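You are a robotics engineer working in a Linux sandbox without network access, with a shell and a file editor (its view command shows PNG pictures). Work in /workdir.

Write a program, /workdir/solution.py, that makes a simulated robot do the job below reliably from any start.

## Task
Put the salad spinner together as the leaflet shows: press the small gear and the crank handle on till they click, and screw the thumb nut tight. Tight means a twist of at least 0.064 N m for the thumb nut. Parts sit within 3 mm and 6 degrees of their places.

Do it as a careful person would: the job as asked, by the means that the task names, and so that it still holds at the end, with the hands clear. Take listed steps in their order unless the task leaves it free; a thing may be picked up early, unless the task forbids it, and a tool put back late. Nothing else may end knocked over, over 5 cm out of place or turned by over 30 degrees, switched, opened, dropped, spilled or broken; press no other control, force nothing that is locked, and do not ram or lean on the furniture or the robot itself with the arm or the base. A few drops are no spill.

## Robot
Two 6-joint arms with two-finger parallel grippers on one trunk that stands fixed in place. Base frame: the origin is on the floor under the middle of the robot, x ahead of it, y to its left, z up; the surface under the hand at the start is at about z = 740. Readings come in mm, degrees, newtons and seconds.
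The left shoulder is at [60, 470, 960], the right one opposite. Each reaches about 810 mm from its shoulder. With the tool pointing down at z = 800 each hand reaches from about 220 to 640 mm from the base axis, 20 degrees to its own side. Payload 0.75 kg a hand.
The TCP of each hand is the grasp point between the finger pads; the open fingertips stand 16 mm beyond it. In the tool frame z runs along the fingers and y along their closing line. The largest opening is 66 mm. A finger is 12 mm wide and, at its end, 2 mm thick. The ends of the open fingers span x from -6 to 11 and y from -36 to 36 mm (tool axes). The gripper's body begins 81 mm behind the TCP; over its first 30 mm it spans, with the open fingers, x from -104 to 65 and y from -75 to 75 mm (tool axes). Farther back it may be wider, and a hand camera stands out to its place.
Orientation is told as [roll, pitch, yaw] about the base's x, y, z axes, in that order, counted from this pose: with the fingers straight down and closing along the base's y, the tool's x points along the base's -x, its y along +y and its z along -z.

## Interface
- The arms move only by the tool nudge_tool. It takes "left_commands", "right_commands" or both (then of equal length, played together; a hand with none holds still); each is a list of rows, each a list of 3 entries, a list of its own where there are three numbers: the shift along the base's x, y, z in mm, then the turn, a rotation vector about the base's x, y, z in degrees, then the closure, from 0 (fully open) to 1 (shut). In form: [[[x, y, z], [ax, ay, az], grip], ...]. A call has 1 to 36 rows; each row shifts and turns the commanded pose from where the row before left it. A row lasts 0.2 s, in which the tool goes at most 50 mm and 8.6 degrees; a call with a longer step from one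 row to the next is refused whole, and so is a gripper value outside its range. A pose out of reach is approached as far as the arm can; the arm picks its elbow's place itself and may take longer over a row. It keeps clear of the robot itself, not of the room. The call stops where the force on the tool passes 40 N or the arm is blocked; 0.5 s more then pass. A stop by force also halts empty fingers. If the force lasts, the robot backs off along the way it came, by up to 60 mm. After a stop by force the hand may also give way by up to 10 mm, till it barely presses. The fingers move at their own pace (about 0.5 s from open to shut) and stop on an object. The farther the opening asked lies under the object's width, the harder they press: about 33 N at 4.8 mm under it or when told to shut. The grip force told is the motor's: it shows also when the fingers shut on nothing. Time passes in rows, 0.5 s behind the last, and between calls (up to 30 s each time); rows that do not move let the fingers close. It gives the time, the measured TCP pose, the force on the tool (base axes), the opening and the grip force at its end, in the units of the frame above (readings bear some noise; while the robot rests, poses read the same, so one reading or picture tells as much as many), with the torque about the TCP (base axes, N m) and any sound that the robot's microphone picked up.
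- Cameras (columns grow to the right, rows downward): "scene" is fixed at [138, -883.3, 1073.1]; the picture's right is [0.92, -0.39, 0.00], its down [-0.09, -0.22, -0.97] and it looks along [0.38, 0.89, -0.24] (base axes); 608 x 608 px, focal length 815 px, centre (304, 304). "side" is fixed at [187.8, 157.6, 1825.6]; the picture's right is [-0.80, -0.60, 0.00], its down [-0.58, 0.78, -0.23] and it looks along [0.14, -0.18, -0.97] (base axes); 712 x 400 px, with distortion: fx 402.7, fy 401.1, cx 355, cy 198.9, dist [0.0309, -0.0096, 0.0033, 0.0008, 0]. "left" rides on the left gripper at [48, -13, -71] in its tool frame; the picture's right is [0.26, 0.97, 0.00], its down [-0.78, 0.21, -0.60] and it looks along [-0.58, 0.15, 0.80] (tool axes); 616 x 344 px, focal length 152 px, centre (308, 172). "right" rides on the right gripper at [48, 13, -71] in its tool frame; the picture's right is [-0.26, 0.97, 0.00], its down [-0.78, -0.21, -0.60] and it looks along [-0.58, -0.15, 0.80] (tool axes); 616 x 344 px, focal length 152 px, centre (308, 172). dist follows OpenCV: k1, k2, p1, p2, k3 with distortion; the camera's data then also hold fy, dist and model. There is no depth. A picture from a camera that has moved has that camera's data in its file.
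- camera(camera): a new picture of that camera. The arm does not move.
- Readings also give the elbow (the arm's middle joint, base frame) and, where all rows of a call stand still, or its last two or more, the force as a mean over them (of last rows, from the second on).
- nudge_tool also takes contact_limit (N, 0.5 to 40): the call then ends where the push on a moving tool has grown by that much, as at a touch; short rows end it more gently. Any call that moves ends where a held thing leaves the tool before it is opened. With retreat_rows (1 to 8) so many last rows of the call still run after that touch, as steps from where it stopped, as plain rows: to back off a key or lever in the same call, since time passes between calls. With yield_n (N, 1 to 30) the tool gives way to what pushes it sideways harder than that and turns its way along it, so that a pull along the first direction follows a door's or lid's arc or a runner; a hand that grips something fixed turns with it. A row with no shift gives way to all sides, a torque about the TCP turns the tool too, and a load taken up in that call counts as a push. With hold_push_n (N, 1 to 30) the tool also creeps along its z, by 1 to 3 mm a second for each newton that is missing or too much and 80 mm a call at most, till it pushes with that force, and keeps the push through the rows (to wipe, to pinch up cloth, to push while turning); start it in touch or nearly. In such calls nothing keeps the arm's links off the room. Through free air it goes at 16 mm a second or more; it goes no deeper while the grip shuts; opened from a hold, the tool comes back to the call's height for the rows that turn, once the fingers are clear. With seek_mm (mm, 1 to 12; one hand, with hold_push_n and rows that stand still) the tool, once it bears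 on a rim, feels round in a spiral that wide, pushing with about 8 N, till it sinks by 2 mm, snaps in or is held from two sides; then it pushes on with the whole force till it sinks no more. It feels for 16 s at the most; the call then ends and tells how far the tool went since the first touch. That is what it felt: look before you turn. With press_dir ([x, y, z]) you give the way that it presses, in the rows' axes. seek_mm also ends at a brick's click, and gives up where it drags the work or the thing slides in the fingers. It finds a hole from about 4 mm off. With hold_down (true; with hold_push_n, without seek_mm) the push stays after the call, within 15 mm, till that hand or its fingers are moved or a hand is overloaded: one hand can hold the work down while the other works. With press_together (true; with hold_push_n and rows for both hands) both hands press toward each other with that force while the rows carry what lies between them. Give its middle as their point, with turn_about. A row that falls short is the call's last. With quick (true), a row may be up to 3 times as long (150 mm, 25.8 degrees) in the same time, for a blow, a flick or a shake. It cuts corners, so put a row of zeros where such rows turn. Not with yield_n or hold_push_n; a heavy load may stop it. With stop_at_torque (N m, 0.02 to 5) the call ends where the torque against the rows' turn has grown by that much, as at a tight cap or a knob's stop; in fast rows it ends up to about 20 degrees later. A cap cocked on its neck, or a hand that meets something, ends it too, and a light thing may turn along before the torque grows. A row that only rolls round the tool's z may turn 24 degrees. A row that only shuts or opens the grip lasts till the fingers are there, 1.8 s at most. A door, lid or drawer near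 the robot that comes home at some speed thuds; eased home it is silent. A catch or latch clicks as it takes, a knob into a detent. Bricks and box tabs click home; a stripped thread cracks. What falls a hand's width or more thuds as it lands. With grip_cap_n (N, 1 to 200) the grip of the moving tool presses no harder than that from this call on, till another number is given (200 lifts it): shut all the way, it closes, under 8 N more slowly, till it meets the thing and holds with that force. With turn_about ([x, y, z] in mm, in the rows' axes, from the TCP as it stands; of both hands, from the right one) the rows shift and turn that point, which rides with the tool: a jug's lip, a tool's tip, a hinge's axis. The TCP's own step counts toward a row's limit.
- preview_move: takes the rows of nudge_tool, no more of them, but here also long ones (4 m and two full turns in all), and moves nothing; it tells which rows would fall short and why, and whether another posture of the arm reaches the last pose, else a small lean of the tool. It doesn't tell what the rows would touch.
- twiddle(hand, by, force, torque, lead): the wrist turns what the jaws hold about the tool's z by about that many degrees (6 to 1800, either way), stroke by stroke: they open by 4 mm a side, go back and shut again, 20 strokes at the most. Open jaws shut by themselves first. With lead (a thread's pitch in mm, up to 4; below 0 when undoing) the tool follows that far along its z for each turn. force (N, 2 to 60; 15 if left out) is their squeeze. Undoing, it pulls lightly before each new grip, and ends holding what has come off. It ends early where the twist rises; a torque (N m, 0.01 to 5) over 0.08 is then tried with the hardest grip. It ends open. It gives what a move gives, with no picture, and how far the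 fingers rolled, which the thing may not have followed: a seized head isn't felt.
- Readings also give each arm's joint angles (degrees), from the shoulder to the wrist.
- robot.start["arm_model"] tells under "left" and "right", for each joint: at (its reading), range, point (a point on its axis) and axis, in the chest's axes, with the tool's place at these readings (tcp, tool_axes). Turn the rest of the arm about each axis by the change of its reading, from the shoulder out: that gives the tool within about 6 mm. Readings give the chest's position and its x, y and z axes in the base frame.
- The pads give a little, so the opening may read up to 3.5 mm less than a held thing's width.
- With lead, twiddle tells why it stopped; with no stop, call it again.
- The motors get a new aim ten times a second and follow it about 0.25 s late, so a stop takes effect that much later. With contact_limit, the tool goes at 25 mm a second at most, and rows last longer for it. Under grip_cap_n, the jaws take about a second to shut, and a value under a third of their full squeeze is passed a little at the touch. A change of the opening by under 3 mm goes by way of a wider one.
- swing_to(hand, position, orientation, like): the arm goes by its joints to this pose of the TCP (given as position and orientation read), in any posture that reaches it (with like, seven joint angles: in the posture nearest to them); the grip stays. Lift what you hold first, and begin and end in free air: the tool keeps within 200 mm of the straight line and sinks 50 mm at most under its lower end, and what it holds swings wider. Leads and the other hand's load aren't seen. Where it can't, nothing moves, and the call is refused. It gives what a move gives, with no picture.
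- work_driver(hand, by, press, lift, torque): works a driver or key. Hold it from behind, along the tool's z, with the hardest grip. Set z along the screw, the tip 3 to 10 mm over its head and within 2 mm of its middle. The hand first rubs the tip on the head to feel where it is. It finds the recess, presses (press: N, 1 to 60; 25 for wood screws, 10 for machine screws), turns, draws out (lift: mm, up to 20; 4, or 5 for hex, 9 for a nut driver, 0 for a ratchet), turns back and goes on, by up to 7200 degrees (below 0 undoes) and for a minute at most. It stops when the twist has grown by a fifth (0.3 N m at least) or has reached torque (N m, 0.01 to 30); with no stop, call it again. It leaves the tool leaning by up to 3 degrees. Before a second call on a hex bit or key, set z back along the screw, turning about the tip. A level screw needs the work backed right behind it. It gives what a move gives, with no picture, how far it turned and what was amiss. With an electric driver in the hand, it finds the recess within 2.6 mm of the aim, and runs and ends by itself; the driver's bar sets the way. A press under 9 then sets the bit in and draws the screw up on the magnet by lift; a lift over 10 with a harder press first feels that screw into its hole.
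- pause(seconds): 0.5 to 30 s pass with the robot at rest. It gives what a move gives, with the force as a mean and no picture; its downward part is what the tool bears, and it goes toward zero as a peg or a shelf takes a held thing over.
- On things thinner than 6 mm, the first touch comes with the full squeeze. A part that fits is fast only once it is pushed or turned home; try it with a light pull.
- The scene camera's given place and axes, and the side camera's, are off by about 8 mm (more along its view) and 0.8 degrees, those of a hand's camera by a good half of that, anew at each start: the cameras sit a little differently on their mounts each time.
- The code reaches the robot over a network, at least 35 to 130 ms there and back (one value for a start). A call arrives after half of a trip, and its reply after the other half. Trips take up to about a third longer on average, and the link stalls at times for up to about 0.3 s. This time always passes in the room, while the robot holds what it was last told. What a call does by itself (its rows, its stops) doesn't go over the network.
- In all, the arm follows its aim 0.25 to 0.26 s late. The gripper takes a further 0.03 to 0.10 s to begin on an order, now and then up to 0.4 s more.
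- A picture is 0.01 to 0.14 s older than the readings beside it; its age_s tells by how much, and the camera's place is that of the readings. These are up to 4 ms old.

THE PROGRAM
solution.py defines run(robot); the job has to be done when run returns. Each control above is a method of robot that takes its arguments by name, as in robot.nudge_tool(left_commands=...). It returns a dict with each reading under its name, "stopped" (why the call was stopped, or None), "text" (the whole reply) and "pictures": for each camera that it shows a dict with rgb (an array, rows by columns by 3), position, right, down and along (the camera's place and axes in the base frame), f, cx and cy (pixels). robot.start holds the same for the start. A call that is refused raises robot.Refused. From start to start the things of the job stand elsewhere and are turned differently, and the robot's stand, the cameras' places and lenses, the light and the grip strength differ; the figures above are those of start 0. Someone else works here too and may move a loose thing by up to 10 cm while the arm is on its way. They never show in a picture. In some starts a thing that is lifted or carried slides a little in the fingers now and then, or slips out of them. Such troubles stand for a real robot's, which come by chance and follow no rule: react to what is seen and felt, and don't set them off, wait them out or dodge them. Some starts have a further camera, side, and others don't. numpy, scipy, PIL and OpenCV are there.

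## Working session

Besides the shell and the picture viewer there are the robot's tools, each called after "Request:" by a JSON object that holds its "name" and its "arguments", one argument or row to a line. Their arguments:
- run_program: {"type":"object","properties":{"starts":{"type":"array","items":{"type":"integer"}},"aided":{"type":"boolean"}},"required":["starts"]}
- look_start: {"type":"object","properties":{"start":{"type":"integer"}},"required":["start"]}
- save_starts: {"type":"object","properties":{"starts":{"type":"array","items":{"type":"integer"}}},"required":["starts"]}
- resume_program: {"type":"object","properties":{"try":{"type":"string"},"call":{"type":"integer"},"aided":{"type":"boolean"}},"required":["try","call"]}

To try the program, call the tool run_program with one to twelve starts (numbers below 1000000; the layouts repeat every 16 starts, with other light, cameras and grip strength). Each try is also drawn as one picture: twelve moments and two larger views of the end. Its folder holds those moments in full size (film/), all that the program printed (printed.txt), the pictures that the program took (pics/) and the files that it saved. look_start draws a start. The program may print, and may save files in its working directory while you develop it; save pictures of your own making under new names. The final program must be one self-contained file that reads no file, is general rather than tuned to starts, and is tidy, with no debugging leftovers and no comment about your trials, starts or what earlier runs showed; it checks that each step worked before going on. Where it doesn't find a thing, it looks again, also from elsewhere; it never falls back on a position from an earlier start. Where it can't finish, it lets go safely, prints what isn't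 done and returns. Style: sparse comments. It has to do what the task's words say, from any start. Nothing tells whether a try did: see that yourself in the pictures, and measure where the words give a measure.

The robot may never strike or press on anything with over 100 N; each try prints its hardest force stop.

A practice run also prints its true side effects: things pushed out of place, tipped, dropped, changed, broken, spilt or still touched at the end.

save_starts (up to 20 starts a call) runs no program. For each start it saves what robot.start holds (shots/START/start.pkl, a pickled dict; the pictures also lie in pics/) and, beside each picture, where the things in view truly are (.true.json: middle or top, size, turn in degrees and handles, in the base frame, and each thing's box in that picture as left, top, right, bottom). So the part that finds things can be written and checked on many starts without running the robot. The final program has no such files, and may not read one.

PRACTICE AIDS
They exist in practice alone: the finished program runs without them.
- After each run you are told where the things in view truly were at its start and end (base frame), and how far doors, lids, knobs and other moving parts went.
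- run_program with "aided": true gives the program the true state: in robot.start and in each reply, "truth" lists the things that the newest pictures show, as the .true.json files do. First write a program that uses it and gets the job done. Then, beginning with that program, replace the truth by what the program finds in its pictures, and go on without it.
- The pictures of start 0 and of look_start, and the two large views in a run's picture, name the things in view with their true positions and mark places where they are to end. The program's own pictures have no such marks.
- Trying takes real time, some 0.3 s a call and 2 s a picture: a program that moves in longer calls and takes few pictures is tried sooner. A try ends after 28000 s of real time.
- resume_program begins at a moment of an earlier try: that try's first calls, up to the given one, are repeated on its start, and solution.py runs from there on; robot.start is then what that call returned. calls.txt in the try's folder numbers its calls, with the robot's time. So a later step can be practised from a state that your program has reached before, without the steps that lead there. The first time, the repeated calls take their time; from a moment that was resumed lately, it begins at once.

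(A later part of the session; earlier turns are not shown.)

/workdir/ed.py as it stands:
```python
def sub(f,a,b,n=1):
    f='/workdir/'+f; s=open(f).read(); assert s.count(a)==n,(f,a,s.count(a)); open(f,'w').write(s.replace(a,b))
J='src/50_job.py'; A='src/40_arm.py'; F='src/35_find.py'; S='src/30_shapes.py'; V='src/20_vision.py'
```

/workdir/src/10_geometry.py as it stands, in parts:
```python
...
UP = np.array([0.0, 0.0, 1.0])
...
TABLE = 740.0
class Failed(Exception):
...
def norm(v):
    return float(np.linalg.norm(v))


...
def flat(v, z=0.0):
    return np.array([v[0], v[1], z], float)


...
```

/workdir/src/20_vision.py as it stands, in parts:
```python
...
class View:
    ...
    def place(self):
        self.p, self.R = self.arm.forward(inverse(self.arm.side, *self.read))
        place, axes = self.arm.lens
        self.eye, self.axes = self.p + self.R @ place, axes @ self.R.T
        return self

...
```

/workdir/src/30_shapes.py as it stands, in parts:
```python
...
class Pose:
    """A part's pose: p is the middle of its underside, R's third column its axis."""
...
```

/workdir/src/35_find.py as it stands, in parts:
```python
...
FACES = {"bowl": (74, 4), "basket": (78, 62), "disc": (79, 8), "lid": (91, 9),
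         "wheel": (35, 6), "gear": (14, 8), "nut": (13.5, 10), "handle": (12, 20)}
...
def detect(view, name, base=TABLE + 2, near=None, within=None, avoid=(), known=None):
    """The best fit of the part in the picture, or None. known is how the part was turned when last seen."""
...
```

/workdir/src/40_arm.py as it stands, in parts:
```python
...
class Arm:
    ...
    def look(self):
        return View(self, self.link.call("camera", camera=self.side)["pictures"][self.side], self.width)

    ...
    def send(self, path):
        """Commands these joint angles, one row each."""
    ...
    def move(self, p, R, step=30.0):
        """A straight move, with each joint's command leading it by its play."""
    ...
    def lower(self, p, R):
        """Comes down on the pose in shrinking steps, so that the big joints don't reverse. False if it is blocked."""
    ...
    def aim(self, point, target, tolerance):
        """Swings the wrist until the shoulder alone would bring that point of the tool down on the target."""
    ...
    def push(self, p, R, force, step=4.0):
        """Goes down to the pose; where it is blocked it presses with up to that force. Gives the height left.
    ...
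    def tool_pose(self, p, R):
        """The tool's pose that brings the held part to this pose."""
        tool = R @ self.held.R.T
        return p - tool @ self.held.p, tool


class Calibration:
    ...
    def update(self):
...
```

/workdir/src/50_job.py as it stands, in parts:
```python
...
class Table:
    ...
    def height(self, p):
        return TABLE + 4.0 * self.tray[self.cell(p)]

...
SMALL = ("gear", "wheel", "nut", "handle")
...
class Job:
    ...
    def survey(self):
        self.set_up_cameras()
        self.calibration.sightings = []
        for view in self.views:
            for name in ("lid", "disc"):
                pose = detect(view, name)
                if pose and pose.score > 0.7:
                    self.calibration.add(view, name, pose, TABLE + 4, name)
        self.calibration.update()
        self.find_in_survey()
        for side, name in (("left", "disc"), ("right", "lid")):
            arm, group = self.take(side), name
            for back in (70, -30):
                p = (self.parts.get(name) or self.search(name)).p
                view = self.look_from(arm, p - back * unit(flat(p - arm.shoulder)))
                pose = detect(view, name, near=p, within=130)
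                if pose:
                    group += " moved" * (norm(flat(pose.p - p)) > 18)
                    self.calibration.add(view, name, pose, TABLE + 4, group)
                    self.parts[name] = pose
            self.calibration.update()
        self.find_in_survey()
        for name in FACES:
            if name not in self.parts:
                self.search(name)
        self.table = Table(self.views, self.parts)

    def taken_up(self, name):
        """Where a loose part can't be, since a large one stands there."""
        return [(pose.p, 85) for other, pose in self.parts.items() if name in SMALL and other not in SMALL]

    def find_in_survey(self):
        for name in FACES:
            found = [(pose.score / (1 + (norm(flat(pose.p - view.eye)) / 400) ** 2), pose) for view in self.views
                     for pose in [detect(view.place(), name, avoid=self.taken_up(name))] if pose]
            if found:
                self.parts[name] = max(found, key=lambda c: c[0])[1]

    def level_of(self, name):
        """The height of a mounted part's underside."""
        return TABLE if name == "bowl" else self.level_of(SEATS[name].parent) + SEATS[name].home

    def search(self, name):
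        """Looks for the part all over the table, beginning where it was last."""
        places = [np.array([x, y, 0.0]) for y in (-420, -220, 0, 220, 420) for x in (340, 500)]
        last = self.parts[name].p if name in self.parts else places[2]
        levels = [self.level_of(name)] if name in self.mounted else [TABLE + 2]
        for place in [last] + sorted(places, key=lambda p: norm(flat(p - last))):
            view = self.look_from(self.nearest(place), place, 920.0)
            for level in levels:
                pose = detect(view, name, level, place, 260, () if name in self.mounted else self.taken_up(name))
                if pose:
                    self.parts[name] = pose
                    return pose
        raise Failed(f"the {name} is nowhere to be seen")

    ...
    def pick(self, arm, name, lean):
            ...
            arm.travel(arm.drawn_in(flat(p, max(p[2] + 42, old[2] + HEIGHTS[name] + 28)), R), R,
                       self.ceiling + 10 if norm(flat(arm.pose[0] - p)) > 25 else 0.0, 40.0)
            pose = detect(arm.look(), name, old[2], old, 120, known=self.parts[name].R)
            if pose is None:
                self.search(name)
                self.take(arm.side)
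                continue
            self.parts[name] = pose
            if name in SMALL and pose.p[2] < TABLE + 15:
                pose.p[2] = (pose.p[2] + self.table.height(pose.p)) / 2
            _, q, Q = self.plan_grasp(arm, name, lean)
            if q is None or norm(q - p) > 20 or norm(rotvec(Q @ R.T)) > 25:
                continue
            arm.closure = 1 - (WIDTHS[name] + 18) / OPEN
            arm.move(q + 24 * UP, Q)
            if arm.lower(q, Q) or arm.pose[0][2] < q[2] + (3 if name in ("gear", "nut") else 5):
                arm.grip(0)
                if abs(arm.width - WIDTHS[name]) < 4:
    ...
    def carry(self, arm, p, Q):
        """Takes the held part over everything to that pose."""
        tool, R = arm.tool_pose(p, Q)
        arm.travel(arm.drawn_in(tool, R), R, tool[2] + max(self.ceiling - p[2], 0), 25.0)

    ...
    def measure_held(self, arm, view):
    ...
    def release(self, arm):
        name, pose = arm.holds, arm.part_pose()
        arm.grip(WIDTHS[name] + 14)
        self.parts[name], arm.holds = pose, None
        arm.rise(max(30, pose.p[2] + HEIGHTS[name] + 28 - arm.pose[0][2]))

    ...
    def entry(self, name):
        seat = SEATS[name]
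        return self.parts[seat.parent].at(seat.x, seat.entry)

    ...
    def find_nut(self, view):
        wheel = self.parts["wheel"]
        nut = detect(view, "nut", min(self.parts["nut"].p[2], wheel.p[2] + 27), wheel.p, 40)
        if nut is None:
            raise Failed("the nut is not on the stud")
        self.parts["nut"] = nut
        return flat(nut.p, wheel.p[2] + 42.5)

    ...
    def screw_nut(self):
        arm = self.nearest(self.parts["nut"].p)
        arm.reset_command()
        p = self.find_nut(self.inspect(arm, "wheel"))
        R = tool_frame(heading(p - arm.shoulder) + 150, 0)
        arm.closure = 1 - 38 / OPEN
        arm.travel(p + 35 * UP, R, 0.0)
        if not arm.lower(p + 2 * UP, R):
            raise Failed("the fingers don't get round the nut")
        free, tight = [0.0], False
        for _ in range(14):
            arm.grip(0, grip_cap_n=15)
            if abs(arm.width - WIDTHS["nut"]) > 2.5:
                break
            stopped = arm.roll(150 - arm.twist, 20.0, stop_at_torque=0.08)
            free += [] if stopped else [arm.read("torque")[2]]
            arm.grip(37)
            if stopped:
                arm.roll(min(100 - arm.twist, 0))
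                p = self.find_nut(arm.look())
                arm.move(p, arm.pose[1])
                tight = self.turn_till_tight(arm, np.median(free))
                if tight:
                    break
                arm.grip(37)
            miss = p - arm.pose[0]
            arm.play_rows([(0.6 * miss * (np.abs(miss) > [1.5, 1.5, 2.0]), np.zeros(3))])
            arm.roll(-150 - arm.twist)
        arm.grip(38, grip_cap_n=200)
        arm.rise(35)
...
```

```bash
cd /workdir && sed -n 308,330p src/50_job.py; cat src/35_find.py src/30_shapes.py
```

```text
        arm.lower(*arm.tool_pose(p + 2 * UP, Q))
        arm.push(*arm.tool_pose(p - 4 * UP, Q), 0.0, 3.0)
        self.release(arm)

    def free_place(self, arm, name):
        """An even place in easy reach of that arm, clear of the other parts and of the spinner."""
        table, radius = self.table, FACES[name][0] + 25 * (name == "wheel")
        room = np.min([table.distance(pose.p) - FACES[other][0] for other, pose in self.parts.items() if other != name], 0)
        reach = table.distance(arm.shoulder)
        cost = (table.distance(self.parts[name].p) / 20 + np.maximum(radius + 70 - room, 0)
                + np.maximum(radius + 35 - table.margin, 0) + np.maximum(reach - 500, 0) / 4)
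        usable = ((room > radius + 25) & (table.margin > radius + 12) & (reach > 260) & (reach < 580)
                  & (np.minimum(*(elbow_room(table.cells - p) for p in (self.spot, self.parts["bowl"].p))) > radius + 5)
                  & (table.cells[..., 0] > table.front + radius + 10) & (np.abs(table.cells[..., 1]) < 470))
        return table.best(np.where(usable, cost, np.inf), name)

    def choose_arm(self, name, target=None):
        """The arm that can take the part, and bring it to the target, with the least lean."""
        options = []
        for side, arm in self.arms.items():
            lean = 0 if target is None else self.lean_for(arm, target + 35 * UP, REACH - 15)
            cost, _, R = self.plan_grasp(arm, name, lean)
            if R is not None:


# ---------------------------------------------------------------- finding parts

# radius and height of the round face that shows best from above
FACES = {"bowl": (74, 4), "basket": (78, 62), "disc": (79, 8), "lid": (91, 9),
         "wheel": (35, 6), "gear": (14, 8), "nut": (13.5, 10), "handle": (12, 20)}
WORKTOP = np.array([[225.0, -640.0], [715.0, 640.0]])


def round_mask(radius, size):
    return (np.hypot(*np.ogrid[-size:size + 1, -size:size + 1]) <= radius).astype(np.float32)


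def candidates(view, name, base, near=None, within=None):
    """Places on the plane at height base where a round patch has the part's colour and size."""
    radius, level = FACES[name]
    step = 2.0 if radius < 40 else 4.0
    low, high = WORKTOP if near is None else (near[:2] - within, near[:2] + within)
    corner, size = low - radius - 20, ((high - low + 2 * radius + 40) / step).astype(int)
    clear = view.from_above(view.clear(), base + level, corner, size, step)
    like = view.from_above(view.colour(SHAPES[name].colour), base + level, corner, size, step) * clear
    band = lambda a, b: round_mask(b / step, int(b / step) + 1) - round_mask(a / step, int(b / step) + 1)
    bands = (band(61, 74), band(25, 55)) if name == "bowl" else (band(-1, radius), band(radius + 4, radius + 14))
    (inside, seen), (outside, _) = (
        [cv2.filter2D(m, -1, k / k.sum(), borderType=cv2.BORDER_CONSTANT) for m in (like, clear)] for k in bands)
    score = (inside / (seen + 0.02) - outside / (_ + 0.02)) * (np.minimum(seen, _) > (0.7 if radius < 40 else 0.4))
    found = []
    for _ in range(4):
        i = np.array(np.unravel_index(np.argmax(score), score.shape))
        if score[tuple(i)] < 0.25:
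            break
        if np.all(corner + i * step > low) and np.all(corner + i * step < high):
            found.append((np.r_[corner + i * step, base], float(score[tuple(i)])))
        cv2.circle(score, (int(i[1]), int(i[0])), int(1.5 * radius / step), 0, -1)
    return found


def best_turn(view, pose, colour, inside, outside, angles):
    """The pose turned about its axis so that the inside points show the colour and the others don't."""
    def mean(points, R):
        uv = view.pixels(pose.p + points @ R.T)
        seen = view.sample(view.clear(), uv)
        return np.sum(view.sample(view.colour(colour), uv) * seen), np.sum(seen)

    def contrast(R):
        (a, m), (b, n) = mean(inside, R), mean(outside, R)
        return (a / m - b / n) * min(m / len(inside) * 1.5, 1) if min(m, n) > 1 else 0.0

    scores = [contrast(pose.R @ spin(a)) for a in angles]
    return Pose(pose.p, pose.R @ spin(angles[int(np.argmax(scores))]), pose.support, pose.count, pose.info), max(scores)


def with_turn(view, name, pose):
    """Finds how the part is turned, for those where it shows."""
    if name == "wheel":
        arm = np.array([(x, y, 22) for x in range(30, 56, 3) for y in (-4, 0, 4)] + [(PIN, 0, z) for z in range(22, 37)])
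        return best_turn(view, pose, "green", arm, np.vstack([arm @ spin(a).T for a in (-30, 30)]), range(0, 360, 2))[0]
    if name == "gear":
        tips = np.vstack([circle(r, 10, count=12) for r in (13, 14, 15)])
        return best_turn(view, pose, "orange", tips, tips @ spin(15).T, range(0, 30, 3))[0]
    if name == "lid":
        stud = np.array([(STUD + x, y, z) for x, y in ((0, 0), (2.5, 0), (-2.5, 0), (0, 2.5), (0, -2.5)) for z in range(24, 54, 3)])
        return best_turn(view, pose, "dark", stud, np.vstack([stud @ spin(a).T for a in (-25, 25)]), range(0, 360, 2))[0]
    return pose


def turn_to_stud(view, lid, known):
    """Turns the lid's pose to where the stud's tip shows; if it is hidden, to the known turn."""
    rough = with_turn(view, "lid", lid).R
    turns = [rough] if known is None else [lid.R @ spin(heading(lid.R.T @ known[:, 0])), rough]
    tip = max((fit(STUD_TIP, [view], Pose(lid.p + R @ spin(a) @ [STUD, 0, 54]), (4, 2, 1.5), (2, 2, 0.01), 0.01)
               for R in turns for a in range(-6, 7, 3)), key=lambda pose: pose.support * min(pose.count, 12))
    if tip.support > 0.35 and tip.count > 8:
        lid.R = lid.R @ spin(heading(lid.R.T @ (tip.p - lid.p)))
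    else:
        stud = lid.p + turned((8, 30), (8, 54), x=STUD, count=8) @ turns[0].T
        lid.R = rough if view.sample(view.clear(), view.pixels(stud)).min() > 0.5 else turns[0]


def detect(view, name, base=TABLE + 2, near=None, within=None, avoid=(), known=None):
    """The best fit of the part in the picture, or None. known is how the part was turned when last seen."""
    best, big = None, FACES[name][0] > 40
    for p, score in candidates(view, name, base, near, within):
        if any(norm(flat(p - c)) < r for c, r in avoid):
            continue
        guesses = [Pose(p) if big else with_turn(view, name, Pose(p))]
        if name == "wheel" and known is not None:
            guesses.append(Pose(p, spin(heading(known[:, 0]))))
        for shift in [np.zeros(3)] + [3 * toward(a) for a in range(0, 360, 90) if near is not None and score > 0.5]:
            pose = max((fit(SHAPES[name], [view], Pose(g.p + shift, g.R), (8, 4, 2, 1.5) if big else (4, 2, 1.5), (30, 30, 3),
                            3.0 if big else 0.7, 3.0 if name in ("wheel", "gear") else 0.01) for g in guesses),
                       key=lambda pose: pose.support)
            pose.score = score * pose.support
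            if pose.support > 0.5 and abs(pose.p[2] - base) < 22 and (best is None or pose.score > best.score):
                best = pose
            if pose.support > (0.88 if big else 0.7):
                break
    if best and name == "lid":
        turn_to_stud(view, best, known)
    return best


def slide(shape, view, guess, turns, leans):
    """The held part's pose, searched along the ways in which it can slide, tip and turn in the fingers."""
    edges = [e for e in shape.outline(view, guess.p, guess.R, 4.0) if e[3] == shape.colour]
    if not edges:
        return guess
    points, _, normals = (np.vstack([e[i] for e in edges]) for i in range(3))
    pivot, best = view.p + 8 * view.R[:, 2], (-np.inf, guess)
    like, clear, limit = view.colour(shape.colour), view.clear(), np.array(view.rgb.shape[1::-1]) - 1
    at = lambda image, uv: image[tuple(np.moveaxis(np.clip(np.rint(uv), 0, limit).astype(int), 2, 0)[::-1])]
    shifts = np.mgrid[-6:6.1:1.0, 0:1, -9:30.1:1.5].reshape(3, -1).T
    for tip, lean in product(range(-15, 16, 3), leans):
        swung = rot(view.R @ [lean, tip, 0])
        p = pivot + swung @ (guess.p - pivot) + shifts @ view.R.T
        for turn in turns:
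            R = swung @ guess.R @ spin(turn)
            uv = view.pixels(p[:, None] + points @ R.T)
            seen = at(clear, uv)
            step = (at(like, uv - 2.5 * normals) - at(like, uv + 2.5 * normals)) * seen
            score = step.sum(1) / (seen.sum(1) + 0.2 * len(points)) - 0.004 * (abs(tip) + 2 * abs(lean) + np.linalg.norm(shifts, axis=1))
            best = max(best, (score.max(), Pose(p[np.argmax(score)], R)), key=lambda c: c[0])
    return best[1]

# ---------------------------------------------------------------- the parts' shapes

def circle(radius, z, x=0.0, count=48):
    a = np.linspace(0, 2 * np.pi, count, endpoint=False)
    return np.c_[x + radius * np.cos(a), radius * np.sin(a), np.full(count, float(z))]


def turned(*profile, x=0.0, count=48):
    return np.vstack([circle(r, z, x, count) for r, z in profile])


def teeth(count, profile, z0, z1):
    tooth = np.array([(r, s * half, z) for r, half in profile for s in (1, -1) for z in (z0, z1)], float)
    return [tooth @ spin(360 * i / count).T for i in range(count)]


def bar(x0, x1, half, z0, z1):
    return np.array([(x, y, z) for x in (x0, x1) for y in (-half, half) for z in (z0, z1)], float)


class Shape:
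    """Convex solids whose joint outline shows in one colour, and rings that bound a colour or a dark hole."""

    def __init__(self, colour, solids, rings=()):
        self.colour, self.solids, self.rings = colour, solids, rings

    def outline(self, view, p, R, spacing=2.0):
        """Visible edges as (points in the part's frame, pixels, outward normals, colour)."""
        found = []
        hulls = []
        for solid in self.solids:
            uv = view.pixels(p + solid @ R.T)
            order = cv2.convexHull(uv.astype(np.float32), returnPoints=False).ravel()
            hulls.append((solid[order], uv[order]))
        if hulls:
            points, uv, normals = map(np.vstack, zip(*(self.along(view, p, R, *h, spacing) for h in hulls)))
            mask = np.zeros(np.array(view.rgb.shape[:2]) * 2, np.uint8)
            for _, corners in hulls:
                cv2.fillConvexPoly(mask, np.rint(corners * 32).astype(np.int32), 1, shift=4)
            free = view.sample(mask.astype(np.float32), (uv + normals) * 2) < 0.4
            found.append((points[free], uv[free], normals[free], self.colour))
        for ring, colour, side in self.rings:
            points, uv, normals = self.along(view, p, R, ring, view.pixels(p + ring @ R.T), spacing / 2)
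            found.append((points, uv, normals * side, colour))
        visible = []
        for points, uv, normals, colour in found:
            keep = np.minimum(view.sample(view.clear(), uv), view.sample(view.clear(), uv + normals)) > 0.9
            visible.append((points[keep], uv[keep], normals[keep], colour))
        return [edge for edge in visible if len(edge[0])]

    @staticmethod
    def along(view, p, R, corners, uv, spacing):
        step = np.roll(uv, -1, 0) - uv
        length = np.maximum(np.linalg.norm(step, axis=1), 1e-6)
        ends = np.cumsum(length)
        count = int(np.clip(ends[-1] / spacing, 8, 260))
        at = (np.arange(count) + 0.5) * ends[-1] / count
        i = np.searchsorted(ends, at)
        points = corners[i] + (np.roll(corners, -1, 0) - corners)[i] * (1 - (ends[i] - at) / length[i])[:, None]
        sense = np.sign(np.sum(uv[:, 0] * step[:, 1] - uv[:, 1] * step[:, 0]))
        return points, view.pixels(p + points @ R.T), sense * np.c_[step[i, 1], -step[i, 0]] / length[i, None]


class Pose:
    """A part's pose: p is the middle of its underside, R's third column its axis."""

    def __init__(self, p, R=np.eye(3), support=0.0, count=0, info=None):
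        self.p, self.R, self.support, self.count, self.info = np.array(p, float), R, support, count, info

    def at(self, x=0.0, z=0.0):
        return self.p + self.R @ [x, 0, z]


def fit(shape, views, guess, spans=(6, 3, 2, 1.5), shift=(30, 30, 30), tilt=5.0, turn=0.01, axes=np.eye(3)):
    """Fits the shape's edges to the pictures. shift, tilt and turn say how well the guess is known on those axes."""
    sigma = np.r_[shift, np.ones(2) * tilt, turn]
    pose = lambda v: (guess.p + axes @ v[:3], rot(axes @ v[3:]) @ guess.R)
    x, H, seen = np.zeros(6), None, []

    def misses(v):
        p, R = pose(v)
        return np.concatenate([np.sum((w.pixels(p + m @ R.T) - e) * n, 1) * k for w, m, n, e, k in seen])

    for span in spans:
        seen = [(view, points, normals, *view.edges(uv, normals, colour, span))
                for view in views for points, uv, normals, colour in shape.outline(view, *pose(x))]
        if not seen:
            return Pose(guess.p, guess.R)
        x, H = solve(misses, x, max(0.35, span / 5), lambda v: v / sigma, steps=3)
    sure = np.concatenate([k for *_, k in seen])
    hits = (np.abs(misses(x)) < 0.9 * sure) & (sure > 0.25)
    return Pose(*pose(x), float(hits.mean()), int(hits.sum()), H)


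STUD, PIN = 49.5, 48.0
SHAPES = {
    "bowl": Shape("ring", [], [(circle(74, 4), "ring", 1)]),
    "basket": Shape("green", [turned((62, 0), (78, 60), (78, 64))]),
    "disc": Shape("orange", [turned((79, 7.5), (79, 10.5))]),
    "lid": Shape("white", [turned((91, 6), (91, 9))], [(circle(6, 21), "dark", 1)]),
    "gear": Shape("orange", [turned((11.5, 0), (11.5, 10), (10.5, 13.5), count=24)]
                  + teeth(12, [(11, 2.0), (16.3, 0.7)], 0, 10)),
    "wheel": Shape("green", [turned((33, 0), (33, 8)), turned((11, 8), (11, 22), count=24), bar(0, PIN + 3, 5.7, 16, 22),
                             turned((9.2, 21), (9.2, 22), x=PIN, count=24), turned((4, 22), (4, 37), x=PIN, count=16)]
                   + teeth(30, [(32.5, 2.0), (37.5, 0.7)], 0, 8), [(circle(5.3, 22), "dark", 1)]),
    "nut": Shape("red", [turned((9, 0), (13.5, 3), (13.5, 14), count=32)]),
    "handle": Shape("white", [turned((9.5, 0), (9.5, 20), count=32), turned((9.5, 16), (12, 20), (12, 26), (9, 30), count=32)]),
}
HELD = {**SHAPES, "basket": Shape("green", SHAPES["basket"].solids, [
    (circle(74.4, 56), "green", -1), (circle(69.3, 36.5), "green", 1), (circle(67.5, 30), "green", -1)])}
STUD_TIP = Shape("dark", [turned((4, -9), (4, -1), (3.2, 0), count=16)])
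```

```bash
cd /workdir && cat src/10_geometry.py src/20_vision.py; cat lg.py dev.py
```

```text
"""Assembles the salad spinner by visual servoing with the two hand cameras (mm, degrees, newtons)."""
from collections import namedtuple
from copy import copy
from itertools import product

import cv2
import numpy as np
from scipy.ndimage import gaussian_filter, gaussian_filter1d, map_coordinates
from scipy.spatial.transform import Rotation

UP = np.array([0.0, 0.0, 1.0])
DOWN = np.diag([-1.0, 1.0, -1.0])
FLANGE = np.array([[0.0, 0.0, 1.0], [0.0, 1.0, 0.0], [-1.0, 0.0, 0.0]])
SIDE = {"left": 1, "right": -1}
TABLE = 740.0


class Failed(Exception):
    pass


# ---------------------------------------------------------------- geometry

def rot(vector):
    return Rotation.from_rotvec(np.radians(np.asarray(vector, float))).as_matrix()


def rotvec(matrix):
    return np.degrees(Rotation.from_matrix(matrix).as_rotvec())


def spin(angle):
    return rot(UP * angle)


def norm(v):
    return float(np.linalg.norm(v))


def unit(v):
    return np.asarray(v, float) / max(norm(v), 1e-9)


def flat(v, z=0.0):
    return np.array([v[0], v[1], z], float)


def heading(v):
    return float(np.degrees(np.arctan2(v[1], v[0])))


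def toward(angle):
    return spin(angle)[:, 0]


def wrap(angle, period=360.0):
    return (angle + period / 2) % period - period / 2


def swing(a, b):
    """The smallest rotation that takes direction a to direction b."""
    axis = np.cross(a, b)
    return rot(unit(axis) * np.degrees(np.arctan2(norm(axis), np.dot(a, b))))


def tilt_of(R):
    return float(np.degrees(np.arccos(np.clip(R[2, 2], -1, 1))))


def ramp(x, low, high):
    return np.clip((x - low) / (high - low), 0, 1)


def solve(residuals, x, scale, priors, steps=4):
    """Gauss-Newton with Cauchy weights on the residuals and plain weights on the priors."""
    x = np.array(x, float)
    both = lambda v: np.concatenate([residuals(v), priors(v)])
    plain = len(priors(x))
    for _ in range(steps):
        r = both(x)
        J = np.column_stack([(both(x + d) - r) * 1e3 for d in np.eye(len(x)) * 1e-3])
        w = 1 / (1 + (r / scale) ** 2)
        w[len(w) - plain:] = 1
        H = J.T @ (J * w[:, None]) + 1e-9 * np.eye(len(x))
        x -= np.linalg.solve(H, J.T @ (w * r))
    return x, H


def shoulder(side):
    return np.array([60.0, 470.0 * SIDE[side], 960.0])


def forward(side, q):
    s = -SIDE[side]
    R = spin(s * q[0]) @ rot([0, q[1], 0])
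    p = shoulder(side) + R @ [60, 0, 300]
    R = R @ rot([0, q[2] - 90, 0])
    p = p + R @ [300, 0, 0]
    R = R @ rot([s * q[3], 0, 0]) @ rot([0, q[4], 0]) @ rot([s * q[5], 0, 0])
    return p + R @ [200, 0, 0], R @ FLANGE


def inverse(side, p, R):
    s = -SIDE[side]
    w = p - 200 * R[:, 2] - shoulder(side)
    upper, d = np.hypot(60, 300), min(norm(w), 605.0)
    lift = np.degrees(np.arctan2(w[2], np.hypot(w[0], w[1]))
                      + np.arccos(np.clip((upper ** 2 + d ** 2 - 9e4) / (2 * upper * d), -1, 1)))
    bend = np.degrees(np.arccos(np.clip((upper ** 2 + 9e4 - d ** 2) / (600 * upper), -1, 1)))
    q1 = 90 - lift - heading([300, 60])
    q2 = 270 - lift - bend - q1
    wrist = (spin(heading(w)) @ rot([0, q1 + q2 - 90, 0])).T @ R @ FLANGE.T
    a, b, c = Rotation.from_matrix(wrist).as_euler("XYX", degrees=True)
    return np.array([s * heading(w), q1, q2, s * a, b, s * c])


# ---------------------------------------------------------------- pictures

def mount(side):
    """Nominal place and axes (rows: right, down, along) of a hand's camera in its tool frame."""
    s = -SIDE[side]
    along = unit([-0.5767, -0.1526 * s, 0.8025])
    right = unit([-0.256 * s, 0.9667, 0])
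    right = unit(right - along * (along @ right))
    return np.array([48.05, 12.8 * s, -70.8]), np.array([right, np.cross(along, right), along])


def finger_edges(width):
    """Points and tangents on the outline of both fingers, in the tool frame."""
    points, tangents = [], []
    for s in (1, -1):
        for a, b, t in (((8.65, 2.0, 15.65), (15.55, 16.6, -18), np.linspace(0.08, 1, 24)),
                        ((-1.04, 0.14, 15.65), (8.65, 0.14, 15.65), np.linspace(0.2, 0.8, 6)),
                        ((-25.2, 6.8, -52), (-1.04, 0.11, 15.65), np.linspace(0, 0.95, 36))):
            a, b = (np.array([x, s * (width / 2 + y), z]) for x, y, z in (a, b))
            points.append(a + (b - a) * t[:, None])
            tangents.append(np.tile(unit(b - a) * s, (len(t), 1)))
    return np.vstack(points), np.vstack(tangents)


FINGER_SLICES = [(15.65, -1.0, 8.7, 0.0, 2.0), (-18, -13.0, 15.6, 0.0, 16.6), (-35, -19.0, 24.0, 2.0, 26.0),
                 (-52, -25.2, 31.0, 5.0, 33.0), (-62, -27.0, 28.0, 5.0, 33.0)]


def finger_solids(width):
    for s in (1, -1):
        boxes = [[(x, s * (width / 2 + y), z) for x in (x0, x1) for y in (y0, y1)]
                 for z, x0, x1, y0, y1 in FINGER_SLICES]
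        for a, b in zip(boxes, boxes[1:]):
            yield np.array(a + b)


class View:
    """One picture of a hand's camera, with the pose that the arm read for its tool."""

    def __init__(self, arm, picture, width):
        self.arm, self.width = arm, width
        self.rgb = np.asarray(picture["rgb"], np.float32)
        self.f, self.centre = picture["f"], np.array([picture["cx"], picture["cy"]]) - 0.5
        place, axes = mount(arm.side)
        u, _, v = np.linalg.svd(np.array([picture["right"], picture["down"], picture["along"]]).T @ axes)
        self.read = np.asarray(picture["position"], float) - u @ v @ place - arm.bias, u @ v
        self.hidden, self.maps = [], {}
        self.place()

    def place(self):
        self.p, self.R = self.arm.forward(inverse(self.arm.side, *self.read))
        place, axes = self.arm.lens
        self.eye, self.axes = self.p + self.R @ place, axes @ self.R.T
        return self

    def hide(self, solids):
        self.hidden = list(solids)
        self.maps.pop("clear", None)

    def pixels(self, points):
        c = (np.asarray(points) - self.eye) @ self.axes.T
        return self.f * c[..., :2] / np.maximum(c[..., 2:], 4.0) + self.centre

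    def on_plane(self, uv, z):
        uv = (np.asarray(uv, float) - self.centre) / self.f
        d = np.concatenate([uv, np.ones(uv.shape[:-1] + (1,))], -1) @ self.axes
        return self.eye + d * (z - self.eye[2]) / np.minimum(d[..., 2:], -1e-3)

    def clear(self):
        """1 where neither the fingers nor what they hold hide the room."""
        if "clear" not in self.maps:
            mask = np.ones(self.rgb.shape[:2], np.uint8)
            for solid in [self.p + s @ self.R.T for s in finger_solids(self.width)] + self.hidden:
                uv = self.pixels(solid).astype(np.float32)
                cv2.fillConvexPoly(mask, np.rint(cv2.convexHull(uv)).astype(np.int32), 0)
            mask[0] = mask[-50:] = mask[:, [0, -1]] = 0
            self.maps["clear"] = cv2.erode(mask, np.ones((3, 3), np.uint8)).astype(np.float32)
        return self.maps["clear"]

    def colour(self, name):
        """How much each pixel looks like that colour, 0 to 1."""
        if name not in self.maps:
            r, g, b = np.moveaxis(gaussian_filter(self.rgb, (0.5, 0.5, 0)) * self.arm.gain + 5, 2, 0)
            rg, gb = np.log(r / g), np.log(g / b)
            self.maps[name] = {
                "green": lambda: ramp(-rg, 0.02, 0.22) * ramp(gb, 0.1, 0.26),
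                "ring": lambda: ramp(-rg, -0.08, 0.1) * ramp(gb, 0.03, 0.1),
                "orange": lambda: ramp(rg, 0.28, 0.46) * ramp(gb / np.maximum(rg, 0.3), 0.45, 0.75),
                "red": lambda: ramp(rg - 1.3 * gb, 0.0, 0.35) * ramp(rg, 0.15, 0.4),
                "white": lambda: ramp(-np.hypot(rg - 0.03, gb - 0.07), -0.27, -0.12) * ramp(g, 70, 125),
                "wood": lambda: ramp(-np.hypot(rg - 0.22, (gb - 0.36) * 0.7), -0.17, -0.11) * ramp(g, 55, 75),
                "dark": lambda: -np.log(r + g + b + 60) * 1.5,
            }[name]().astype(np.float32)
        return self.maps[name]

    def sample(self, image, uv):
        return map_coordinates(image, [uv[..., 1], uv[..., 0]], order=1, mode="nearest")

    def edges(self, uv, normals, colour, span):
        """Where the colour ends along each outward normal, and how sure that is."""
        s = np.arange(-span - 3, span + 3.01, 0.25)
        line = uv[:, None] + s[None, :, None] * normals[:, None]
        slopes = [gaussian_filter1d(self.sample(layer, line), 2.6, axis=1, order=1) * 4
                  for layer in np.moveaxis(self.rgb, 2, 0)]
        strength = np.sqrt(sum(g ** 2 for g in slopes))
        like = gaussian_filter1d(self.sample(self.colour(colour), line), 2, axis=1)
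        gate = np.clip(np.roll(like, 7, 1) - np.roll(like, -7, 1), 0, 1)
        peak = (strength >= np.roll(strength, 1, 1)) & (strength > np.roll(strength, -1, 1))
        score = np.sqrt(np.minimum(strength, 60)) * gate * peak * (1 - 0.35 * (s / (span + 1)) ** 2)
        i, k = np.arange(len(uv)), np.argmax(score[:, 12:-12], 1) + 12
        a, b, c = strength[i, k - 1], strength[i, k], strength[i, k + 1]
        offset = s[k] + 0.25 * np.clip(0.5 * (a - c) / np.minimum(a - 2 * b + c, -1e-6), -1, 1)
        return uv + offset[:, None] * normals, ramp(score[i, k], 0.25, 1.8)

    def from_above(self, image, z, corner, size, step):
        """The image laid flat on the plane at height z; rows run along x, columns along y."""
        x, y = np.meshgrid(*(corner[i] + step * np.arange(size[i]) for i in (0, 1)), indexing="ij")
        uv = self.pixels(np.dstack([x, y, np.full(x.shape, z)])).astype(np.float32)
        return cv2.remap(image, uv[..., 0], uv[..., 1], cv2.INTER_LINEAR)


def calibrate_lens(side, views):
    """The camera's true place on the gripper, from the outline of the open fingers against all that lay behind them."""
    place, axes = mount(side)
    view = copy(views[0])
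    view.rgb = np.max([v.rgb for v in views], 0)
    light = view.rgb.sum(2)
    finger = ramp(-light / np.percentile(light, 70), -0.85, -0.42)
    view.maps = {"finger": finger}
    points, tangents = finger_edges(np.mean([v.width for v in views]))

    def pixels(points, x):
        c = (points - place - x[..., None, :3]) @ (rot(x[3:]) if x.ndim == 1 else np.eye(3)) @ axes.T
        return view.f * c[..., :2] / c[..., 2:] + view.centre

    def normals(x):
        t = pixels(points + 0.1 * tangents, x) - pixels(points, x)
        return np.c_[t[:, 1], -t[:, 0]] / np.linalg.norm(t, axis=1)[:, None]

    def refine(x):
        for span in (4, 3, 2):
            n = normals(x)
            edges, sure = view.edges(pixels(points, x), n, "finger", span)
            x, _ = solve(lambda v: np.sum((pixels(points, v) - edges) * n, 1) * sure, x, span / 7,
                         lambda v: v * np.repeat([0.07, 1.2], 3))
        return x

    def contrast(x):
        uv, n = pixels(points, x), 1.5 * normals(x)
        return np.sum(view.sample(finger, uv - n) - view.sample(finger, uv + n)) - 2 * x[3:] @ x[3:]

    grid = np.mgrid[-16:16.1:1, -13:13.1:1, -19.5:19.6:1.5].reshape(3, -1).T
    uv = np.clip(np.rint(pixels(points, grid)).astype(int), 0, np.array(light.shape[::-1]) - 1)
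    slope = sum(gaussian_filter(finger, 2, order=order)[uv[..., 1], uv[..., 0]] @ normals(np.zeros(6))[:, i]
                for i, order in enumerate([(0, 1), (1, 0)]))
    starts = []
    for _ in range(8):
        starts.append(grid[np.argmin(slope)])
        slope[np.linalg.norm(grid - starts[-1], axis=1) < 3] = 0
    x = max((refine(np.r_[start, 0, 0, 0]) for start in starts), key=contrast)
    return place + x[:3], axes @ rot(x[3:]).T


def white_balance(view):
    """Channel gains that give the table top its usual colour."""
    top = view.from_above(view.rgb * view.clear()[..., None], TABLE, (260, -550), (100, 275), 4.0).reshape(-1, 3) + 5
    ratios = np.log(top[:, :2] / top[:, 1:])
    usual = middle = np.array([0.22, 0.35])
    for radius in (0.17, 0.1, 0.07):
        wood = (np.linalg.norm(ratios - middle, axis=1) < radius) & (top[:, 1] > 60)
        if wood.sum() < 200:
            return np.ones(3)
        middle = np.median(ratios[wood], 0)
    return np.exp([usual[0] - middle[0], 0, middle[1] - usual[1]]) * 130 / np.median(top[wood, 1])
from dev import *
def ori(o): return Rotation.from_euler('xyz',o,degrees=True).as_matrix()@DOWN
class Run:
    def __init__(s,tag):
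        s.dir=glob.glob(f'/workdir/runs/{tag}*/')[0]; s.d=pickle.load(open(s.dir+'log.pkl','rb')); s.log=s.d['log']; s.fits=s.d['fits']; s.cache={}
    def view(s,i,arm=None,hidden=()):
        r=s.d['views'][i]; a=FakeArm(r['side'])
        if arm is None: arm=next((f['arm'] for f in s.fits[::-1] if f['view']==i),None) or next(f['arm'] for f in s.fits[::-1] if s.d['views'][f['view']]['side']==r['side'])
        a.offset,a.lens,a.gain,a.bias=arm
        pic=dict(r['picture']); pic['rgb']=cv2.imdecode(pic['png'],1); v=View(a,pic,r['width']); v.hide(hidden); v.truth=r['truth']; v.call=r['call']; return v
    def calls(s,a,b,h):
        for i in range(a,min(b,len(s.log))):
            n,k,r=s.log[i]
            if 'clock' not in r: print(i+1,n,k); continue
            rows=k.get(h+'_commands'); d=np.sum([x[0] for x in rows],0) if rows else None; w=np.sum([x[1] for x in rows],0) if rows else None
            print(i+1,n[:5],r['clock'],'n',len(rows or ()),d,w,'->',r[h+'_position'],r[h+'_orientation'],'F',r[h+'_ft_force'],'w',r[h+'_gripper_width'],r['stopped'] or '')
    def show(s,sel,n=5,size=380,name='a'):
        ims=[]
        for f in sel:
            v=s.view(f['view'],f['arm'],f['hidden']); p,R,su,c=f['result']
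            ims.append(draw(v,STUD_TIP if f['name']=='stud' else SHAPES[f['name']],Pose(p,R),size,text=f"v{f['view']} {f['name']} {f['by']} {su:.2f}/{c}"))
        sheet(ims,n,name)
    def pics(s,idx,n=3,k=1,name='a'):
        sheet([cv2.resize(cv2.imdecode(s.d['views'][i]['picture']['png'],1)[...,::-1],None,fx=k,fy=k,interpolation=cv2.INTER_CUBIC) for i in idx],n,name)
import glob,pickle,json,sys,time
exec(''.join(open(f).read() for f in sorted(glob.glob('/workdir/src/[123]*.py'))))
from util import load,truth,crop
np.set_printoptions(precision=2,suppress=True,linewidth=200)
class FakeArm:
    def __init__(s,side): s.side=side; s.lens=mount(side); s.gain=np.ones(3); s.bias=np.zeros(3); s.offset=np.zeros(6)
    def forward(s,q): return forward(s.side,q+s.offset)
def start_view(s,h):
    st=load(s); a=FakeArm(h); v=View(a,st['pictures'][h],st[h+'_gripper_width'])
    a.lens=calibrate_lens(h,[v]); v.place(); v.maps={}; a.gain=white_balance(v); v.maps={}
    return v
def views_of(run,start):
    L=pickle.load(open(f'/workdir/runs/{run}/log.pkl','rb')); st=load(start); last=st
    arms={h:FakeArm(h) for h in SIDE}; V={}
    for h in SIDE: V[h]=View(arms[h],st['pictures'][h],st[h+'_gripper_width'])
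    for i,(n,k,r) in enumerate(L):
        if 'left_position' in r: last=r
        if n=='camera' and k['camera'] in SIDE:
            h=k['camera']; V[i]=View(arms[h],r['pictures'][h],last[h+'_gripper_width']); V[i].reading=last
    for h in SIDE:
        o=[v for v in V.values() if v.arm.side==h and v.width>60][:4]
        arms[h].lens=calibrate_lens(h,o); V[h].place(); V[h].maps={}; arms[h].gain=white_balance(V[h])
    for v in V.values(): v.place(); v.maps={}
    return V,arms
def draw(view,shape,pose,size=440,half=None,gam=.8,text=''):
    E=shape.outline(view,pose.p,pose.R,1.5)
    U=np.vstack([e[1] for e in E]) if E else view.pixels(pose.p)[None]
    c=(U.min(0)+U.max(0))/2; half=half or max(np.ptp(U,axis=0).max()*.58,15); k=size/2/half
    o=cv2.warpAffine(np.ascontiguousarray(view.rgb[...,::-1]),np.array([[k,0,size/2-k*c[0]],[0,k,size/2-k*c[1]]]),(size,size),flags=cv2.INTER_CUBIC)
    o=(255*(np.clip(o,0,255)/255)**gam).astype(np.uint8)
    for u in U: cv2.circle(o,tuple(np.rint(((u-c)*k+size/2)*16).astype(int)),12,(255,0,255),-1,cv2.LINE_AA,4)
    if text: cv2.putText(o,text,(3,13),0,.42,(0,255,255),1,cv2.LINE_AA)
    return o
def sheet(ims,n=3,name='a'):
    ims=list(ims)
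    while len(ims)%n: ims.append(np.zeros_like(ims[0]))
    cv2.imwrite(f'/workdir/v/{name}.png',np.vstack([np.hstack(ims[i:i+n]) for i in range(0,len(ims),n)]))
```

```bash
cd /workdir && sed -n 302,311p src/50_job.py; for d in runs/031* runs/032*; do echo $d; grep -E "roll:|find_nut" $d/printed.txt | awk '{ if ($2=="roll:") {split($5,a,","); printf "%s:%s ", $3, a[3]} else printf "[nut] "}'; echo; done
```

```text
        arm.rise(max(30, pose.p[2] + HEIGHTS[name] + 28 - arm.pose[0][2]))

    def set_down(self, arm, p, Q):
        self.link.snapped = False
        self.carry(arm, p + 35 * UP, Q)
        self.measure_held(arm, arm.look())
        arm.lower(*arm.tool_pose(p + 2 * UP, Q))
        arm.push(*arm.tool_pose(p - 4 * UP, Q), 0.0, 3.0)
        self.release(arm)

runs/031_start17
297:885.0 300:886.0 300:883.0 300:883.1 300:884.7 299:885.8 300:885.7 300:886.1 3:886.1 3:886.1 3:886.1 3:886.9 3:886.9 3:886.9 3:886.6 3:886.6 297:883.6 3:883.7 3:883.7 3:883.8 3:883.8 3:883.8 3:883.8 
runs/031_start19
299:880.4 300:879.2 300:884.1 300:882.2 300:885.9 300:886.7 300:883.9 300:885.1 3:885.1 3:885.2 3:884.9 3:885.8 3:885.3 
runs/031_start22
300:880.0 300:881.4 300:885.3 299:886.6 300:882.8 300:886.5 300:885.6 300:881.8 3:881.7 3:881.8 3:881.5 
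runs/031_start28
301:880.1 300:879.4 300:879.6 300:881.1 300:880.9 300:881.3 300:881.6 300:881.2 3:881.2 3:881.4 3:881.5 3:881.5 3:881.3 3:881.6 3:881.8 3:881.9 300:884.3 3:884.3 3:884.1 3:884.2 3:884.2 
runs/032_start16
[nut] 299:883.4 300:880.0 300:881.3 300:881.3 300:881.3 300:882.2 300:881.9 300:881.4 [nut] 2:878.0 2:877.9 [nut] 
runs/032_start20

runs/032_start25
[nut] 297:879.5 300:881.5 300:878.7 300:883.7 299:881.1 299:881.5 300:881.0 300:882.2 [nut] 2:877.1 2:877.1 2:877.0 2:876.9 2:876.8 [nut] 
runs/032_start29
[nut] 301:881.4 300:879.8 300:879.5 300:880.5 300:881.0 300:882.5 299:883.2 300:883.4 [nut] 2:880.3 2:880.2 2:880.2 2:880.3 [nut] 
```

```bash
cd /workdir && cat > e1.py <<'EOF'
from ed import *
sub(J,'''        self.find_in_survey()
        for side, name in (("left", "disc"), ("right", "lid")):''','''        self.find_in_survey()
        for side, name in (("left", "disc"), ("right", "lid")):''')
sub(J,'''                    self.parts[name] = pose
            self.calibration.update()
        self.find_in_survey()
''','''                    self.parts[name] = pose
            close[name] = view, self.parts[name].p
            self.calibration.update()
        self.find_in_survey()
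        for name, (view, p) in close.items():
            self.parts[name] = detect(view.place(), name, near=p, within=130) or Pose(p)
''')
sub(J,'''        self.calibration.sightings = []
''','''        self.calibration.sightings, close = [], {}
''')
sub(J,'''    def level_of(self, name):''','''    def review(self, view, about):
        """Notes where the loose parts round that place have been moved to; tells whether any was."""
        moved = False
        for name, old in self.parts.items():
            if name not in self.mounted + [view.arm.holds] and norm(flat(old.p - about)) < FACES[name][0] + 210:
                pose = detect(view, name, near=old.p, within=115, avoid=self.taken_up(name), known=old.R)
                if pose and pose.score > 0.4 and norm(flat(pose.p - old.p)) > 22:
                    self.parts[name], moved = pose, True
        return moved

    def level_of(self, name):''')
sub(J,'''        levels = [self.level_of(name)] if name in self.mounted else [TABLE + 2]
''','''        levels = [(self.level_of(name), ())] if name in self.mounted else [(TABLE + 2, self.taken_up(name))]
        if "lid" in self.mounted and name not in self.mounted:
            levels.append((self.level_of("lid") + 9, [(self.entry(name), 6)]))
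''')
sub(J,'''            for level in levels:
                pose = detect(view, name, level, place, 260, () if name in self.mounted else self.taken_up(name))
                if pose:
''','''            for level, avoid in levels:
                pose = detect(view, name, level, place, 260, avoid)
                if pose and (level < TABLE + 15 or norm(flat(pose.p - self.parts["bowl"].p)) < 130):
''')
sub(J,'''            if name in SMALL and pose.p[2] < TABLE + 15:
''','''            if name in SMALL and abs(pose.p[2] - self.table.height(pose.p)) < 5:
''')
sub(J,'''        self.link.snapped = False
        self.carry(arm, p + 35 * UP, Q)
        self.measure_held(arm, arm.look())
        arm.lower(*arm.tool_pose(p + 2 * UP, Q))
        arm.push(*arm.tool_pose(p - 4 * UP, Q), 0.0, 3.0)
        self.release(arm)
''','''        """Sets the held part down there, unless something near the place turns out to have been moved."""
        self.link.snapped = False
        self.carry(arm, flat(p, p[2] + 70), Q)
        view = arm.look()
        self.measure_held(arm, view)
        if self.review(view, p):
            return False
        arm.lower(*arm.tool_pose(p + 2 * UP, Q))
        arm.push(*arm.tool_pose(p - 4 * UP, Q), 0.0, 3.0)
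        self.release(arm)
        return True
''')
sub(J,'''        return flat(nut.p, wheel.p[2] + 42.5)''','''        return flat(nut.p, wheel.p[2] + 43)''')
sub(J,'''        if not arm.lower(p + 2 * UP, R):
            raise Failed("the fingers don't get round the nut")
''','''        if not arm.lower(p + UP, R):
            raise Failed("the fingers don't get round the nut")
        arm.send([arm.joints])
''')
sub(J,'''                arm.move(p, arm.pose[1])
''','''                arm.aim(np.zeros(3), flat(p, arm.pose[0][2]), 1.2)
''')
EOF
python3 e1.py; grep -n "put_aside\|set_down" src/50_job.py
```

```text
319:    def set_down(self, arm, p, Q):
357:    def put_aside(self, arm):
359:        self.set_down(arm, place, self.level_turn(arm, place))
364:        self.put_aside(arm)
609:                    self.put_aside(arm)
611:                    self.set_down(arm, self.parts[name].p, spin(heading(self.parts[name].R[:, 0])))
```

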